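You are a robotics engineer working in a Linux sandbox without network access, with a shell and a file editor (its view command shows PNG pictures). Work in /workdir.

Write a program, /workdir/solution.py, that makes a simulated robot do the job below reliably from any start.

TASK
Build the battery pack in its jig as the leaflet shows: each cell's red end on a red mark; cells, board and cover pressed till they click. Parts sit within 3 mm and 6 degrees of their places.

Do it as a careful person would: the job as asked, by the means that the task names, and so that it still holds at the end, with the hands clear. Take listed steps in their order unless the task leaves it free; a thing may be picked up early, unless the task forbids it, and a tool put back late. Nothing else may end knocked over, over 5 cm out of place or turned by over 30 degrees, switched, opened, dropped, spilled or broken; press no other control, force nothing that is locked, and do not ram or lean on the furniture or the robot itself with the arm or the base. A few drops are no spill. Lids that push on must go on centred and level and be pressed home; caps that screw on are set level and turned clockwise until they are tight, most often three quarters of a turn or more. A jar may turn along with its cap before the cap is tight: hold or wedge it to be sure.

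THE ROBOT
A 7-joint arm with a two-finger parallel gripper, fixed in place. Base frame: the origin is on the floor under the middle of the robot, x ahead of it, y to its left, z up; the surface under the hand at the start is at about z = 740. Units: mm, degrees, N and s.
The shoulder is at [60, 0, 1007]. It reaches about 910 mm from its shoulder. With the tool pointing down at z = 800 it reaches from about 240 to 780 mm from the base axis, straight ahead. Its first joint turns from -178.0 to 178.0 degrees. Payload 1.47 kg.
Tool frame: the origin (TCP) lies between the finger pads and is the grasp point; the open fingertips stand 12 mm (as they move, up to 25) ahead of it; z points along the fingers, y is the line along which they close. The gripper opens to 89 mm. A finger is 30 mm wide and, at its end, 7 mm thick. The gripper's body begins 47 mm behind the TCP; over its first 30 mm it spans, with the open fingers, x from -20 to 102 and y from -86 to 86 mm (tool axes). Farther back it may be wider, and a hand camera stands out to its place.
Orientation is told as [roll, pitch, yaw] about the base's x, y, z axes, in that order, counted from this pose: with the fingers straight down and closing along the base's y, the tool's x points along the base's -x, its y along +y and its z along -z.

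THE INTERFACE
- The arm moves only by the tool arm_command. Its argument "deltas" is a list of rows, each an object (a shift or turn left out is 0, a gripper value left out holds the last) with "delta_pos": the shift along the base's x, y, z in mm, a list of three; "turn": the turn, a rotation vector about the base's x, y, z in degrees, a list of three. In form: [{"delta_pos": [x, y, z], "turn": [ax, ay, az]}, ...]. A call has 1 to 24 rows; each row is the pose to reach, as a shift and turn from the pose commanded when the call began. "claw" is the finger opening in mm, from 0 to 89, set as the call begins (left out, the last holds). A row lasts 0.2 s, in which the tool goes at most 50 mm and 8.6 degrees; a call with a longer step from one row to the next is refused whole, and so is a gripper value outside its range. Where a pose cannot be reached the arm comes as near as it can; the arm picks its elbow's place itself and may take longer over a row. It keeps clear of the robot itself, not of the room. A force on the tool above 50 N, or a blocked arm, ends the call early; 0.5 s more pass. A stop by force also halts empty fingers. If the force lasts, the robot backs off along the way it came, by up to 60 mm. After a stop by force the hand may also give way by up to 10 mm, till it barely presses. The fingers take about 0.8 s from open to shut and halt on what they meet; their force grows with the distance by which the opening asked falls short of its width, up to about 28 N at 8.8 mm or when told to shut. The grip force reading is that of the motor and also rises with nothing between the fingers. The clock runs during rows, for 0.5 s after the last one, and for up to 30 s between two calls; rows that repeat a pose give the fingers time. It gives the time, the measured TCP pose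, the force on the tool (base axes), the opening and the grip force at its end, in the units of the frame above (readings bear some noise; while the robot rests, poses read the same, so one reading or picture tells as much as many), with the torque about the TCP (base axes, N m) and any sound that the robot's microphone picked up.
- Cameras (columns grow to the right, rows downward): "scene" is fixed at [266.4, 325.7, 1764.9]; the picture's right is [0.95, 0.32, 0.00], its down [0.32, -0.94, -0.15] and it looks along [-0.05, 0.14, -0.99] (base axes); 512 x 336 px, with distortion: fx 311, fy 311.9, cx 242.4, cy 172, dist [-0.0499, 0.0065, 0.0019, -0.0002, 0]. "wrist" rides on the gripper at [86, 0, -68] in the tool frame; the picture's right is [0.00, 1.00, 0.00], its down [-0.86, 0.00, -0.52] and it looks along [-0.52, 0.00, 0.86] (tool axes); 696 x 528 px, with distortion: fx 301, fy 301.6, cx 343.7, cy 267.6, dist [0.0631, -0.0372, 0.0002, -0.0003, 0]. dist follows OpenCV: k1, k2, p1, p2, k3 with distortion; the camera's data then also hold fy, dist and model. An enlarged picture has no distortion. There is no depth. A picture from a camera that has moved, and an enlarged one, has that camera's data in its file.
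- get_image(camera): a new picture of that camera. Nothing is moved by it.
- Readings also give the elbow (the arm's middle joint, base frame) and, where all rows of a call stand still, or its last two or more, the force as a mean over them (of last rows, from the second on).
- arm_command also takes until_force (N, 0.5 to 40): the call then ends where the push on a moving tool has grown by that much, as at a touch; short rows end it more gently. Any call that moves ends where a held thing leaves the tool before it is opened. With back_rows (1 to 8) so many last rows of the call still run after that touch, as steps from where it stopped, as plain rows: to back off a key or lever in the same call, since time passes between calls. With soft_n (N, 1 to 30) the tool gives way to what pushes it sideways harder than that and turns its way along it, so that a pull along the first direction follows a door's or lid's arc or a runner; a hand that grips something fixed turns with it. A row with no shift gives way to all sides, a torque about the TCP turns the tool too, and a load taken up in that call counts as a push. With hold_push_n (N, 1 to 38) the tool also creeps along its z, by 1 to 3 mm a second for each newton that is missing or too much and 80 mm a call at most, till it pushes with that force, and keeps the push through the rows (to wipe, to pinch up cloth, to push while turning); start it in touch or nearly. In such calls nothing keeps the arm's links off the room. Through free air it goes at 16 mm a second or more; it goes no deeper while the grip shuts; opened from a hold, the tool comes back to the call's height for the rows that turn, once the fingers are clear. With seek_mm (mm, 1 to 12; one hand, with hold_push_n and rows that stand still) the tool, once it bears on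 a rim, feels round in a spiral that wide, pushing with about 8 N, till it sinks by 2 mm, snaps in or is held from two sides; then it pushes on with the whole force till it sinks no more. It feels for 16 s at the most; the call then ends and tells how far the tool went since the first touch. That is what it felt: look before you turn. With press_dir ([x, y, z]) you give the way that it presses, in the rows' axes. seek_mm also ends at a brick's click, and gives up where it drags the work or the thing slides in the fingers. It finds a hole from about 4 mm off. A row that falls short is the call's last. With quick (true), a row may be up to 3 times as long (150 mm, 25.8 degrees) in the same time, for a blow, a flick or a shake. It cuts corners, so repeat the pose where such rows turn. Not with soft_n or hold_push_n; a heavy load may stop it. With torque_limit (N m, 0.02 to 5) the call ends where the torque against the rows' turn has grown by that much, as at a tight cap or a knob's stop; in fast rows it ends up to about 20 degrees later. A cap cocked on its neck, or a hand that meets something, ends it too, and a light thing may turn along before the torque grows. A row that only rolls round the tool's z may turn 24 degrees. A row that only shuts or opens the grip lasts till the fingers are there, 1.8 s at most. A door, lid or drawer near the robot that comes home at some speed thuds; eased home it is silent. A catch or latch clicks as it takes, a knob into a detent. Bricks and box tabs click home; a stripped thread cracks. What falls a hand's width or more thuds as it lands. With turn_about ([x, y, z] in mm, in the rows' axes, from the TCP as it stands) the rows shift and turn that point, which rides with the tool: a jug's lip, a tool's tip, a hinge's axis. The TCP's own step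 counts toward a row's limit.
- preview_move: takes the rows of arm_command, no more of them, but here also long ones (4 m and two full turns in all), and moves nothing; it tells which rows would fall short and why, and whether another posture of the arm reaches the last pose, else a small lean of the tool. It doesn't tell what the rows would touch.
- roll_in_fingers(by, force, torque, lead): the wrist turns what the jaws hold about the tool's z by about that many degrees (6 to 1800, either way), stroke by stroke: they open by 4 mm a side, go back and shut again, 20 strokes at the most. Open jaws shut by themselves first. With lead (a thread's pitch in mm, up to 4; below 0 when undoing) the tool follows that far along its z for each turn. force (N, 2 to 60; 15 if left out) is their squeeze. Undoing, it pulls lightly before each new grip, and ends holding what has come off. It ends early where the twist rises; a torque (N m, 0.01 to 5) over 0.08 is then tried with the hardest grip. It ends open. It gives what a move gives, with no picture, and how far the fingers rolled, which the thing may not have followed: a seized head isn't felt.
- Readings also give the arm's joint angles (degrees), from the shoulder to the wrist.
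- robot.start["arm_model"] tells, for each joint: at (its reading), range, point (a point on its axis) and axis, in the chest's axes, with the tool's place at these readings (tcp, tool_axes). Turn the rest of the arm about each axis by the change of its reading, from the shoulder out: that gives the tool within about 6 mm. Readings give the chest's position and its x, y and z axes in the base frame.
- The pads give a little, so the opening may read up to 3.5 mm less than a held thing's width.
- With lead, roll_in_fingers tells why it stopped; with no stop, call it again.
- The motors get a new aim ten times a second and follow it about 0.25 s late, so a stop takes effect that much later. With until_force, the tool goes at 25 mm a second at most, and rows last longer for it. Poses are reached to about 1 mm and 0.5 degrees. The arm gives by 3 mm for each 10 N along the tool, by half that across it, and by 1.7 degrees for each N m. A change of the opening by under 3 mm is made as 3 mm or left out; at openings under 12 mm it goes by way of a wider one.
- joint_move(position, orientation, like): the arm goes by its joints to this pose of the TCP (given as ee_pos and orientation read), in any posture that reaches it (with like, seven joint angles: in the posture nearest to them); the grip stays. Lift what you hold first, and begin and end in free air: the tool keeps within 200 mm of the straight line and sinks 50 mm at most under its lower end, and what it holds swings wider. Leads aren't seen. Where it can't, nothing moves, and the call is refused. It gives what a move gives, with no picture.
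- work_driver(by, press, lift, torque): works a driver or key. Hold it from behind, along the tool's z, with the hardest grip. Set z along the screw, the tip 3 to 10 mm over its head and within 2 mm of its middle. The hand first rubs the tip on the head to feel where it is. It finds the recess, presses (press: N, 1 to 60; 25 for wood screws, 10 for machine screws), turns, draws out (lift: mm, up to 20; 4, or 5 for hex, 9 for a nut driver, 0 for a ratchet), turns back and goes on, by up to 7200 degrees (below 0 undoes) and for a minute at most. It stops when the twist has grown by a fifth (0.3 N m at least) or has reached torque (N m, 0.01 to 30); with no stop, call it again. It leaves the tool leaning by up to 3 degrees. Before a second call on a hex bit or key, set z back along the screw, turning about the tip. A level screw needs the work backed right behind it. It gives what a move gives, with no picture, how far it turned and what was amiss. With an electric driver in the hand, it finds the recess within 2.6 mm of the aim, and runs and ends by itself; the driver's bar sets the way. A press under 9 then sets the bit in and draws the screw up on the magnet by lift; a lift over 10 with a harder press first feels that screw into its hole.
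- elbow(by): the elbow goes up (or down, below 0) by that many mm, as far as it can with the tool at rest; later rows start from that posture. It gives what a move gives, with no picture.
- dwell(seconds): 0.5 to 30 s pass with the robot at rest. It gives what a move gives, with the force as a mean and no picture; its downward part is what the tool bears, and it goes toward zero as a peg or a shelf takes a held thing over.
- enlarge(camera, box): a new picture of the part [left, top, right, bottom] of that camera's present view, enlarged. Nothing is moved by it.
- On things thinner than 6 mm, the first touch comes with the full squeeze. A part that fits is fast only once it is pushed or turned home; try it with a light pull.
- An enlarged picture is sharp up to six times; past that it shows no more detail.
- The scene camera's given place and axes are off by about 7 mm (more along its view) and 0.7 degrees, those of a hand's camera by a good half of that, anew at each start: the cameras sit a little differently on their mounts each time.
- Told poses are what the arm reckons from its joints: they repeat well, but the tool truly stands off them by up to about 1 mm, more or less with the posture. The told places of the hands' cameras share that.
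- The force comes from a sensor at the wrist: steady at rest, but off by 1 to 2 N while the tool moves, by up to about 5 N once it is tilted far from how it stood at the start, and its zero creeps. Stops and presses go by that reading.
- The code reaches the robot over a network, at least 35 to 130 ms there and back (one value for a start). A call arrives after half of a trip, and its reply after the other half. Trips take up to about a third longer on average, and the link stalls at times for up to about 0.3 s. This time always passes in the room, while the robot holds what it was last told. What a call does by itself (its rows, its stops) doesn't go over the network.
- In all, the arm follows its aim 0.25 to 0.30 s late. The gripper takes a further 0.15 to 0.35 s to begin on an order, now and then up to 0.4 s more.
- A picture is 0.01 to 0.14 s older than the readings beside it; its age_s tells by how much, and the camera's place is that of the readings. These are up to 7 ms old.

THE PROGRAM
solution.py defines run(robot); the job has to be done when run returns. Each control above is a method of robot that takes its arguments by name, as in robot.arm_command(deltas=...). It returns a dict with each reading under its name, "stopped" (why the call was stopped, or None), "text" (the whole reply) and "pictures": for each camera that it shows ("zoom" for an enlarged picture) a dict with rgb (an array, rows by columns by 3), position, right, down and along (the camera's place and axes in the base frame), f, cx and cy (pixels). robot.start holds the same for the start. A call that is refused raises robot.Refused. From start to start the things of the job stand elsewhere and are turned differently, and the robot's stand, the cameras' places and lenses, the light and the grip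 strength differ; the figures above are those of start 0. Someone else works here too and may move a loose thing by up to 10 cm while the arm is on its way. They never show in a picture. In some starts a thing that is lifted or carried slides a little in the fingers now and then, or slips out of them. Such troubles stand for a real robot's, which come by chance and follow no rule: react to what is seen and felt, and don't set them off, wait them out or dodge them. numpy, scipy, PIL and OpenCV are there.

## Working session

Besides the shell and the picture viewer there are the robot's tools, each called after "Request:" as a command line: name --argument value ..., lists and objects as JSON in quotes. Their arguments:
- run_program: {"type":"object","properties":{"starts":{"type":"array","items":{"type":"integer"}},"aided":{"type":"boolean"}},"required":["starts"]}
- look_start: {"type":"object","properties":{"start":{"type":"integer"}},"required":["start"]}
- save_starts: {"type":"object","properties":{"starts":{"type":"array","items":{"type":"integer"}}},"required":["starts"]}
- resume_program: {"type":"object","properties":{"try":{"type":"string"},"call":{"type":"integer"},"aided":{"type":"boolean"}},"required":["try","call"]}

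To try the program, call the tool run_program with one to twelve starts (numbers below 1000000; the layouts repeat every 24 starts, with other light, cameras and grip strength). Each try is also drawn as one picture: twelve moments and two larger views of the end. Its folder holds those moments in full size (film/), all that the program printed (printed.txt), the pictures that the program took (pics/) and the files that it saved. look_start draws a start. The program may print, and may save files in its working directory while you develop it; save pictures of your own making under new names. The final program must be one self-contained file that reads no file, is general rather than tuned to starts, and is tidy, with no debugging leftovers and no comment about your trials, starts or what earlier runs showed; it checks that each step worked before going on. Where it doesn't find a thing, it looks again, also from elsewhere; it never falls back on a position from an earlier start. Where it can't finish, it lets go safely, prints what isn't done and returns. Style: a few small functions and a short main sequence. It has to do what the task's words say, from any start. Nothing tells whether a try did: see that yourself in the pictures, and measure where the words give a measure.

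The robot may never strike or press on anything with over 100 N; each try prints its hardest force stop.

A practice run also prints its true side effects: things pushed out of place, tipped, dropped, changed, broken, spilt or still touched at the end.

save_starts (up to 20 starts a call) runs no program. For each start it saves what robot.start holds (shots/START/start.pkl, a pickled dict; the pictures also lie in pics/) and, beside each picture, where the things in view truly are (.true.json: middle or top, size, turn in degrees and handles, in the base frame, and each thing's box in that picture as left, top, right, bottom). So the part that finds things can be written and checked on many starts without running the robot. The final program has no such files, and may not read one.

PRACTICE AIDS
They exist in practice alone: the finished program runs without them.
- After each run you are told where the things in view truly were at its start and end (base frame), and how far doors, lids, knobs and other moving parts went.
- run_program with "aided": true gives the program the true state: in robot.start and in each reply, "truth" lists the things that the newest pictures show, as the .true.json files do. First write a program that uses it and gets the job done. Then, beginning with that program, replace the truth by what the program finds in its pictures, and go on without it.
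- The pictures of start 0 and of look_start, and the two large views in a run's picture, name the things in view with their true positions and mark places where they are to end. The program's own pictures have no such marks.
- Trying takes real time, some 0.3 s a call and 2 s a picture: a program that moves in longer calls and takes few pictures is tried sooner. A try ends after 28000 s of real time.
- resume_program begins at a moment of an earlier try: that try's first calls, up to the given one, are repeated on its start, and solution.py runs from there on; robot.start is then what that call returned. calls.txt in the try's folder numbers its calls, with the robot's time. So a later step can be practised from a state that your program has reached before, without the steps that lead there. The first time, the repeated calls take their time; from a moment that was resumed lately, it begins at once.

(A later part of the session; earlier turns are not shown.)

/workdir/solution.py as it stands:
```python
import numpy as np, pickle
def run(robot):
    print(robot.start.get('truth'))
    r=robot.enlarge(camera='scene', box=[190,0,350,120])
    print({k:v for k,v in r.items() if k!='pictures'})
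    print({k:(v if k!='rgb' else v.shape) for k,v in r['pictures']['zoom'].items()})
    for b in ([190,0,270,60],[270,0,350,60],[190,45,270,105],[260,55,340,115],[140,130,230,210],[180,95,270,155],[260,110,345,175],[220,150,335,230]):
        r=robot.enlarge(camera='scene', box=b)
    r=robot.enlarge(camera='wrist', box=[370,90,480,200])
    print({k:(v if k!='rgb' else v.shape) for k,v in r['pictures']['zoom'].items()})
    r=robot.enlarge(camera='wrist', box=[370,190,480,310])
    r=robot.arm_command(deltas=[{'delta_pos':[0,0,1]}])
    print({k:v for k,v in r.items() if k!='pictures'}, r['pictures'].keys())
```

View /workdir/runs/003_start0/film.png

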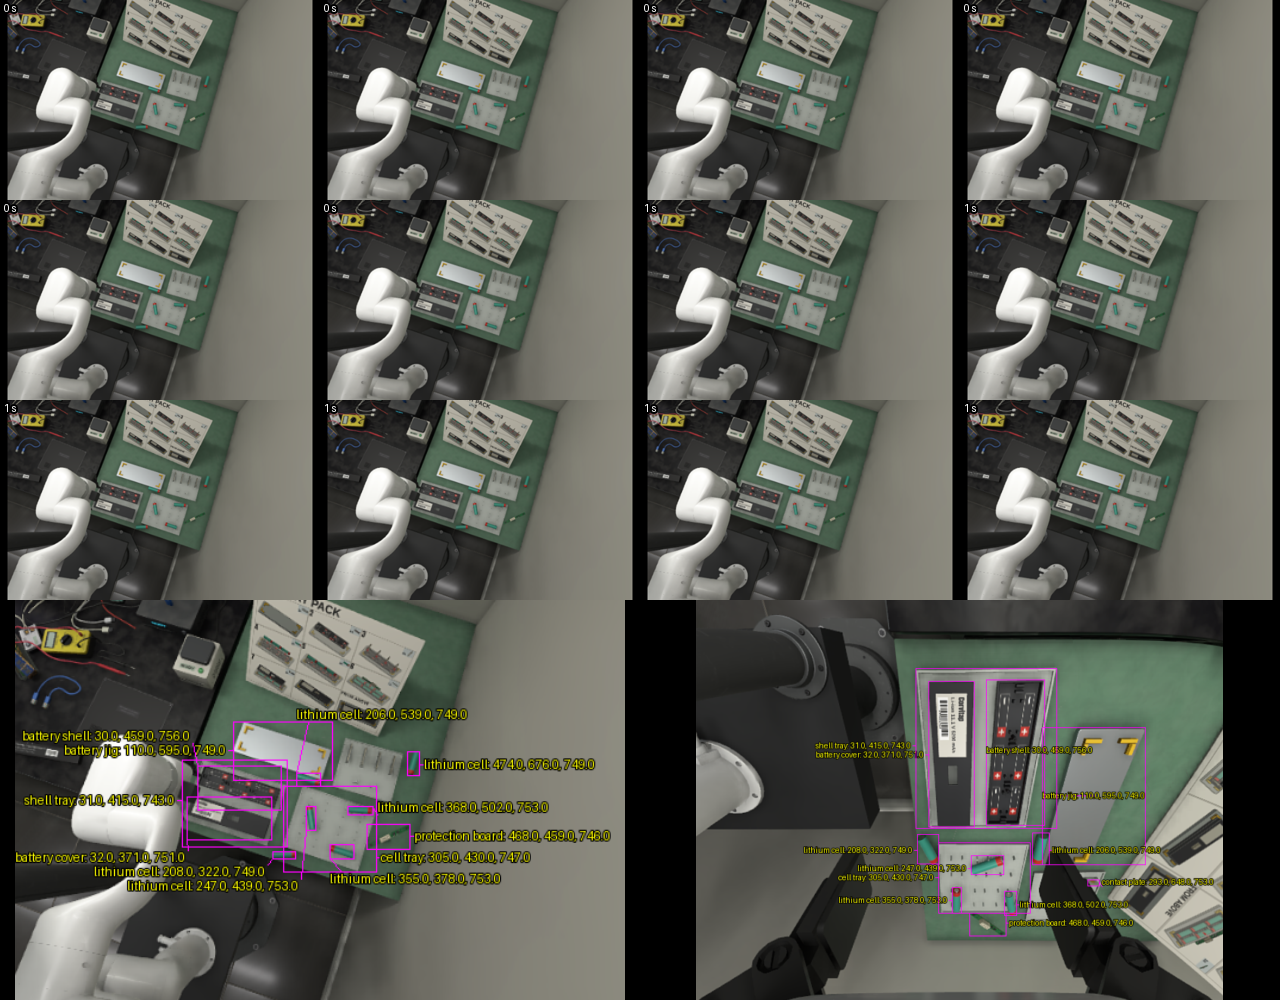

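```bash
cd /workdir; cat > mont.py <<'EOF'
import sys,cv2,numpy as np
def mont(files,out,cols=3,scale=1):
    ims=[cv2.imread(f) if isinstance(f,str) else f for f in files]
    h=max(i.shape[0] for i in ims); w=max(i.shape[1] for i in ims)
    rows=(len(ims)+cols-1)//cols
    M=np.zeros((rows*h,cols*w,3),np.uint8)
    for k,i in enumerate(ims):
        if i.ndim==2: i=cv2.cvtColor(i,cv2.COLOR_GRAY2BGR)
        M[k//cols*h:k//cols*h+i.shape[0],k%cols*w:k%cols*w+i.shape[1]]=i
        if isinstance(files[k],str): cv2.putText(M,files[k].split('/')[-1][:-4],(k%cols*w+3,k//cols*h+14),0,0.5,(0,255,255),1)
    if scale!=1: M=cv2.resize(M,None,fx=scale,fy=scale,interpolation=cv2.INTER_AREA if scale<1 else cv2.INTER_CUBIC)
    cv2.imwrite(out,M)
if __name__=='__main__':
    mont(sys.argv[4:],sys.argv[1],int(sys.argv[2]),float(sys.argv[3]))
EOF
python3 mont.py pics/a.png 3 1 runs/003_start0/pics/00[1-9]_zoom.png; python3 mont.py pics/b.png 2 1 runs/003_start0/pics/01[01]_zoom.png
```

```text
(no output)
```

View /workdir/pics/a.png

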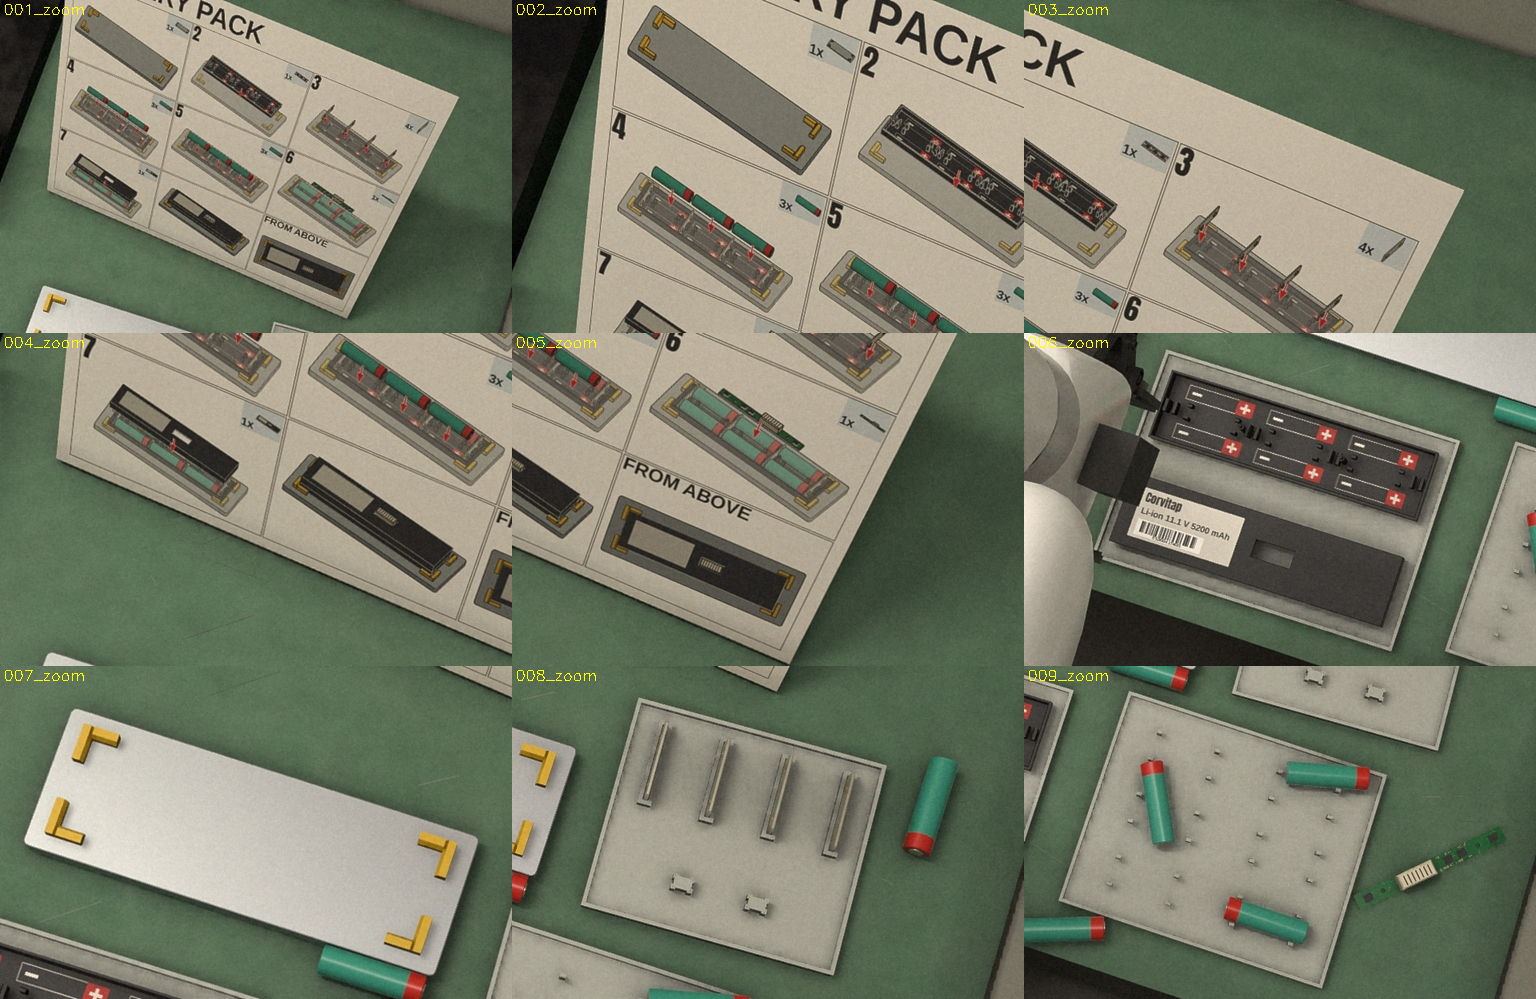

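View /workdir/pics/b.png

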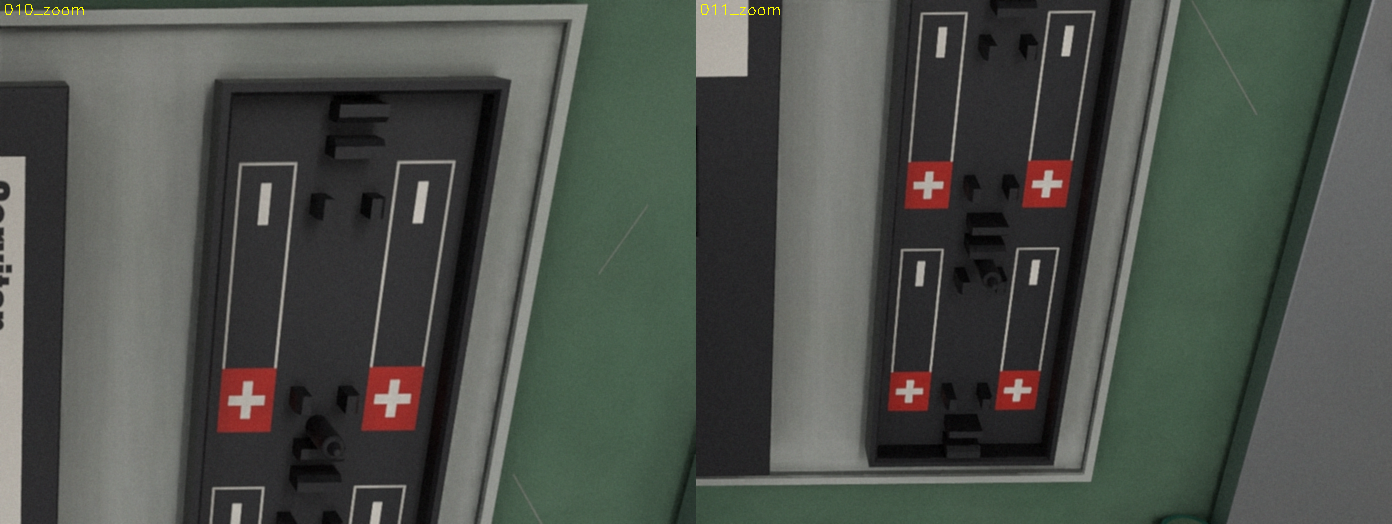

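```bash
mkdir -p /workdir/dev; cd /workdir; cat > dev/base.py <<'EOF'
import numpy as np, cv2, pickle
from scipy.spatial.transform import Rotation as Rot
R0=np.diag([-1.,1.,-1.])
def ori(yaw,pitch=0,roll=0):
    return Rot.from_euler('xyz',[roll,pitch,yaw],degrees=True).as_matrix()@R0
class Arm:
    def __init__(s,robot):
        s.r=robot; s.last=robot.start
    @property
    def p(s): return np.array(s.last['ee_pos'],float)
    @property
    def R(s):
        o=s.last['orientation']; return ori(o[2],o[1],o[0])
    def cmd(s,rows,**kw):
        s.last=s.r.arm_command(deltas=rows,**kw)
        print('   ',{k:s.last.get(k) for k in ('t','ee_pos','orientation','force','moment','gripper_width','grip_force','stopped')}, [k+':'+str(v) for k,v in s.last.items() if k not in KNOWN])
        return s.last
    def move(s,p,R=None,step=40,astep=8,hold=0,**kw):
        for _ in range(6):
            d=np.array(p,float)-s.p
            w=np.zeros(3) if R is None else np.degrees(Rot.from_matrix(R@s.R.T).as_rotvec())
            n=max(1,int(np.ceil(max(np.linalg.norm(d)/step,np.linalg.norm(w)/astep))))
            m=min(n,24-hold)
            rows=[{'delta_pos':(d*k/n).tolist(),'turn':(w*k/n).tolist()} for k in range(1,m+1)]
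            rows+=[rows[-1]]*hold
            r=s.cmd(rows,**kw)
            if m==n or r['stopped']: return r
    def grip(s,w,n=5):
        return s.cmd([{'delta_pos':[0,0,0]}]*n,claw=w)
    def look(s,P,yaw,dist,pitch=0):
        R=ori(yaw,pitch)
        cam=np.array(P)-dist*(R@np.array([-0.517,0,0.856]))
        return s.move(cam-R@np.array([86,0,-68.]),R)
    def pic(s):
        return s.r.get_image(camera='wrist')['pictures']['wrist']
    def zoom(s,box):
        return s.r.enlarge(camera='wrist',box=[int(b) for b in box])['pictures']['zoom']
    def zc(s,k,cx=348,cy=264):
        return s.zoom([cx-348/k,cy-264/k,cx+348/k,cy+264/k])
KNOWN={'t','ee_pos','orientation','force','moment','gripper_width','grip_force','stopped','text','pictures','truth','joint angles','elbow','chest position','chest axes',"joints allow a turn about the tool's z of"}
EOF
cat dev/base.py > solution.py; cat >> solution.py <<'EOF'
def run(robot):
    a=Arm(robot)
    # leaflet
    a.move([150,560,1020],ori(90))
    a.move([150,600,1020],ori(90,-20))
    a.pic()
    for cy in (150,264,378):
        for cx in (200,348,496):
            a.zc(3.5,cx,cy)
    a.move([150,560,1020],ori(90))
EOF
```

```text
(no output)
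```

Request:
run_program --starts '[0]'

```text
start 0: the program ran to its end; ended at 6 s after 13 calls; force stops 0; side effects: none; picture: runs/004_start0/film.png
truly, at the start (base frame, mm): battery jig middle [110.0, 595.0, 749.0], turned 0.0 degrees; battery shell middle [30.0, 459.0, 756.0], turned 1.0 degrees; contact plate middle [293.0, 648.0, 753.0], turned 2.0 degrees; protection board middle [468.0, 459.0, 746.0], turned -136.0 degrees; battery cover middle [32.0, 371.0, 751.0], turned 1.0 degrees; lithium cell middle [206.0, 539.0, 749.0], turned 1.0 degrees; lithium cell middle [355.0, 378.0, 753.0], turned 180.0 degrees; lithium cell middle [208.0, 322.0, 749.0], turned 20.0 degrees; lithium cell middle [368.0, 502.0, 753.0], turned 14.0 degrees; lithium cell middle [247.0, 439.0, 753.0], turned 117.0 degrees; lithium cell middle [474.0, 676.0, 749.0], turned -91.0 degrees; shell tray middle [31.0, 415.0, 743.0], turned 1.0 degrees; cell tray middle [305.0, 430.0, 747.0], turned 0.0 degrees
truly, at the end (base frame, mm): battery jig middle [110.0, 595.0, 749.0], turned 0.0 degrees; battery shell middle [30.0, 459.0, 756.0], turned 1.0 degrees; contact plate middle [293.0, 648.0, 753.0], turned 2.0 degrees; contact plate middle [335.0, 650.0, 753.0], turned 2.0 degrees; contact plate middle [377.0, 652.0, 753.0], turned 2.0 degrees; contact plate middle [419.0, 653.0, 753.0], turned 2.0 degrees; protection board middle [468.0, 459.0, 746.0], turned -136.0 degrees; battery cover middle [32.0, 371.0, 751.0], turned 1.0 degrees; lithium cell middle [206.0, 539.0, 749.0], turned 1.0 degrees; lithium cell middle [355.0, 378.0, 753.0], turned 180.0 degrees; lithium cell middle [208.0, 322.0, 749.0], turned 20.0 degrees; lithium cell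 middle [368.0, 502.0, 753.0], turned 14.0 degrees; lithium cell middle [247.0, 439.0, 753.0], turned 117.0 degrees; lithium cell middle [474.0, 676.0, 749.0], turned -91.0 degrees; shell tray middle [31.0, 415.0, 743.0], turned 1.0 degrees; battery leaflet middle [157.0, 839.0, 873.0], turned -6.0 degrees
    {'t': 3.2, 'ee_pos': [149.9, 560.1, 1020.8], 'orientation': [0.2, -0.1, 90.2], 'force': [-0.9, 0.4, -0.3], 'moment': [-0.06, -0.11, 0.01], 'gripper_width': 88.8, 'grip_force': 0.0, 'stopped': None} []
    {'t': 4.4, 'ee_pos': [149.9, 599.6, 1019.8], 'orientation': [-0.1, -19.9, 89.9], 'force': [-0.2, 0.0, -0.6], 'moment': [0.02, -0.04, -0.02], 'gripper_width': 88.8, 'grip_force': 0.0, 'stopped': None} []
    {'t': 6.2, 'ee_pos': [150.1, 559.9, 1020.3], 'orientation': [0.1, -0.1, 90.0], 'force': [0.6, -0.1, 0.8], 'moment': [0.01, 0.1, 0.01], 'gripper_width': 88.8, 'grip_force': 0.0, 'stopped': None} []
```

```bash
cd /workdir; ls runs/004_start0/pics; python3 mont.py pics/a.png 3 0.75 runs/004_start0/pics/0*_zoom.png
```

```text
000_scene.json
000_scene.png
000_wrist.json
000_wrist.png
003_wrist.json
003_wrist.png
004_zoom.json
004_zoom.png
005_zoom.json
005_zoom.png
006_zoom.json
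006_zoom.png
007_zoom.json
007_zoom.png
008_zoom.json
008_zoom.png
009_zoom.json
009_zoom.png
010_zoom.json
010_zoom.png
011_zoom.json
011_zoom.png
012_zoom.json
012_zoom.png
```

View /workdir/pics/a.png

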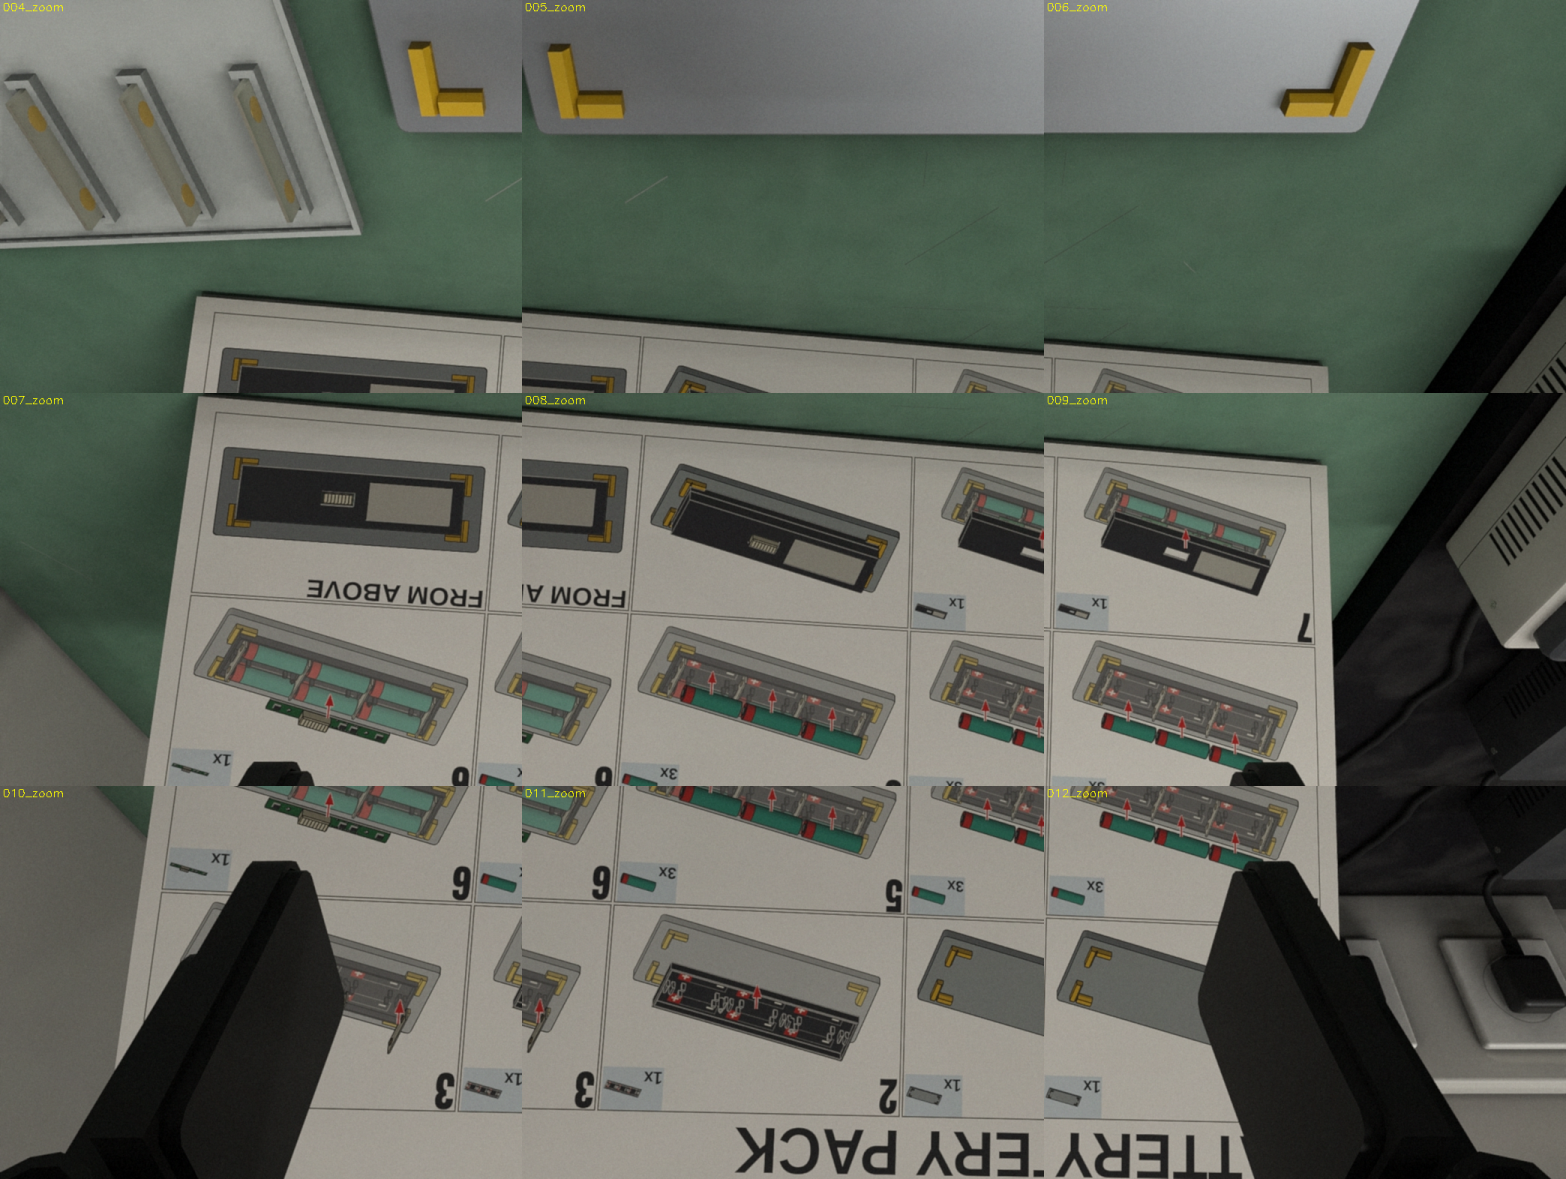

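```bash
cd /workdir; cat dev/base.py > solution.py; cat >> solution.py <<'EOF'
def run(robot):
    a=Arm(robot)
    a.move([150,560,1020],ori(90))
    a.move([150,640,1020],ori(90,-35))
    p=a.pic()
    a.move([150,600,1020],ori(90,-20))
    a.zc(6,185,288);a.zc(6,340,285);a.zc(6,470,290);a.zc(6,340,380)
    a.move([130,600,1060],ori(90,-35))
    a.move([220,600,1060],ori(90,-35))
    p=a.pic()
    a.zc(4,348,290)
    a.move([150,560,1020],ori(90))
    # shell
    for x in (-45,30,105):
        a.look([x,459,756],90,200); a.zc(3)
    for x in (-45,30,105):
        a.look([x,459,756],0,200); a.zc(3)
    a.look([335,650,753],0,200); a.zc(3); a.zc(6)
    a.look([335,650,753],90,200); a.zc(3)
    a.look([335,575,746],90,200); a.zc(3)
    a.move([400,459,900],ori(45))
    a.look([468,459,746],44+90,200); a.zc(2); a.zc(6)
    a.look([468,459,746],44,200); a.zc(2); a.zc(6)
    a.look([368,502,753],90,200); a.zc(3)
    a.look([355,378,753],90,200); a.zc(3)
    a.look([32,371,751],90,200); a.zc(2)
    a.look([32,371,751],0,200); a.zc(2)
    a.look([220,595,751],90,200); a.zc(3)
EOF
```

```text
(no output)
```

Request:
run_program --starts '[0]'

```text
start 0: the program ran to its end; ended at 49 s after 49 calls; force stops 0; side effects: none; picture: runs/005_start0/film.png
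truly, at the start (base frame, mm): battery jig middle [110.0, 595.0, 749.0], turned 0.0 degrees; battery shell middle [30.0, 459.0, 756.0], turned 1.0 degrees; contact plate middle [293.0, 648.0, 753.0], turned 2.0 degrees; protection board middle [468.0, 459.0, 746.0], turned -136.0 degrees; battery cover middle [32.0, 371.0, 751.0], turned 1.0 degrees; lithium cell middle [206.0, 539.0, 749.0], turned 1.0 degrees; lithium cell middle [355.0, 378.0, 753.0], turned 180.0 degrees; lithium cell middle [208.0, 322.0, 749.0], turned 20.0 degrees; lithium cell middle [368.0, 502.0, 753.0], turned 14.0 degrees; lithium cell middle [247.0, 439.0, 753.0], turned 117.0 degrees; lithium cell middle [474.0, 676.0, 749.0], turned -91.0 degrees; shell tray middle [31.0, 415.0, 743.0], turned 1.0 degrees; cell tray middle [305.0, 430.0, 747.0], turned 0.0 degrees
truly, at the end (base frame, mm): battery jig middle [110.0, 595.0, 749.0], turned 0.0 degrees; battery shell middle [30.0, 459.0, 756.0], turned 1.0 degrees; contact plate middle [293.0, 648.0, 753.0], turned 2.0 degrees; contact plate middle [335.0, 650.0, 753.0], turned 2.0 degrees; contact plate middle [377.0, 652.0, 753.0], turned 2.0 degrees; contact plate middle [419.0, 653.0, 753.0], turned 2.0 degrees; protection board middle [468.0, 459.0, 746.0], turned -136.0 degrees; battery cover middle [32.0, 371.0, 751.0], turned 1.0 degrees; lithium cell middle [206.0, 539.0, 749.0], turned 1.0 degrees; lithium cell middle [208.0, 322.0, 749.0], turned 20.0 degrees; lithium cell middle [368.0, 502.0, 753.0], turned 14.0 degrees; lithium cell middle [247.0, 439.0, 753.0], turned 117.0 degrees; lithium cell middle [474.0, 676.0, 749.0], turned -91.0 degrees; plate tray middle [358.0, 619.0, 746.0], turned 2.0 degrees; cell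 tray middle [305.0, 430.0, 747.0], turned 0.0 degrees; battery leaflet middle [157.0, 839.0, 873.0], turned -6.0 degrees
truly, parts that move: print key slides from 0 (shut) to 2 (open) mm: -0 at the start, -0 to -0 on the way, -0 at the end
   {'t': 23.5, 'ee_pos': [317.7, 649.7, 856.5], 'orientation': [-0.2, -0.3, 0.0], 'force': [0.5, 0.4, 0.0], 'moment': [-0.06, 0.06, -0.01], 'gripper_width': 88.8, 'grip_force': 0.1, 'stopped': None} []
    {'t': 27.5, 'ee_pos': [332.3, 633.7, 855.6], 'orientation': [-0.1, -0.1, 84.8], 'force': [0.4, 0.2, 0.3], 'moment': [-0.04, 0.06, 0.0], 'gripper_width': 88.8, 'grip_force': 0.1, 'stopped': None} ['out of reach, approached as far as the arm can:row 12 (row 12: joint 7 at its end (1 is at the shoulder); short by 1.0 mm and 5.0 degrees)']
    {'t': 29.4, 'ee_pos': [335.7, 558.4, 849.5], 'orientation': [0.0, 0.0, 90.0], 'force': [0.3, 0.2, -0.1], 'moment': [-0.05, 0.02, 0.01], 'gripper_width': 88.8, 'grip_force': 0.1, 'stopped': None} []
    {'t': 31.4, 'ee_pos': [400.5, 458.3, 900.0], 'orientation': [0.2, -0.1, 45.2], 'force': [-0.1, 0.2, -0.2], 'moment': [-0.05, -0.02, 0.0], 'gripper_width': 88.8, 'grip_force': 0.0, 'stopped': None} []
    {'t': 33.4, 'ee_pos': [436.0, 453.4, 877.0], 'orientation': [-0.1, 0.2, 84.5], 'force': [0.6, 0.1, 0.1], 'moment': [-0.04, 0.08, 0.0], 'gripper_width': 88.8, 'grip_force': 0.1, 'stopped': None} ['out of reach, approached as far as the arm can:row 6 (row 6: joint 7 at its end (1 is at the shoulder); short by 5.0 mm and 5.0 degrees)']
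    {'t': 35.3, 'ee_pos': [455.1, 446.9, 849.1], 'orientation': [0.1, 0.0, 44.0], 'force': [0.4, 0.5, 0.1], 'moment': [-0.08, 0.05, 0.01], 'gripper_width': 88.8, 'grip_force': 0.0, 'stopped': None} []
    {'t': 38.0, 'ee_pos': [369.2, 483.6, 856.6], 'orientation': [0.0, -0.1, 89.8], 'force': [0.1, 0.2, -0.2], 'moment': [-0.05, 0.02, 0.0], 'gripper_width': 88.8, 'grip_force': 0.1, 'stopped': None} []
    {'t': 39.5, 'ee_pos': [354.1, 360.3, 857.1], 'orientation': [-0.1, -0.3, 89.8], 'force': [0.2, 0.2, -0.2], 'moment': [-0.05, 0.05, 0.0], 'gripper_width': 88.8, 'grip_force': 0.1, 'stopped': None} []
    {'t': 42.2, 'ee_pos': [31.9, 354.3, 853.2], 'orientation': [-0.1, -0.1, 90.2], 'force': [0.3, 0.5, 0.3], 'moment': [-0.09, 0.04, -0.01], 'gripper_width': 88.8, 'grip_force': 0.0, 'stopped': None} []
    {'t': 45.2, 'ee_pos': [15.5, 370.8, 854.4], 'orientation': [-0.1, 0.1, -0.1], 'force': [0.3, 0.2, 0.2], 'moment': [-0.05, 0.02, 0.0], 'gripper_width': 88.8, 'grip_force': 0.1, 'stopped': None} []
    {'t': 48.5, 'ee_pos': [219.3, 577.5, 853.9], 'orientation': [0.1, 0.1, 90.3], 'force': [0.2, 0.1, 0.0], 'moment': [-0.04, 0.04, -0.01], 'gripper_width': 88.8, 'grip_force': 0.1, 'stopped': None} []
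```

```bash
cd /workdir; R=runs/005_start0/pics; ls $R | grep png | tr '\n' ' '; F=($(ls $R/*_zoom.png)); python3 mont.py pics/a.png 2 1 ${F[@]:0:4};  python3 mont.py pics/b.png 3 1 ${F[@]:5:6}; python3 mont.py pics/c.png 2 1 ${F[@]:11:4}; python3 mont.py pics/d.png 2 1 ${F[@]:15:4}; python3 mont.py pics/e.png 3 1 ${F[@]:19:5} ${F[4]}
```

```text
000_scene.png 000_wrist.png 004_wrist.png 006_zoom.png 007_zoom.png 008_zoom.png 009_zoom.png 012_wrist.png 013_zoom.png 017_zoom.png 019_zoom.png 021_zoom.png 024_zoom.png 026_zoom.png 028_zoom.png 030_zoom.png 031_zoom.png 034_zoom.png 036_zoom.png 040_zoom.png 041_zoom.png 043_zoom.png 044_zoom.png 046_zoom.png 049_zoom.png 051_zoom.png 054_zoom.png 056_zoom.png 
```

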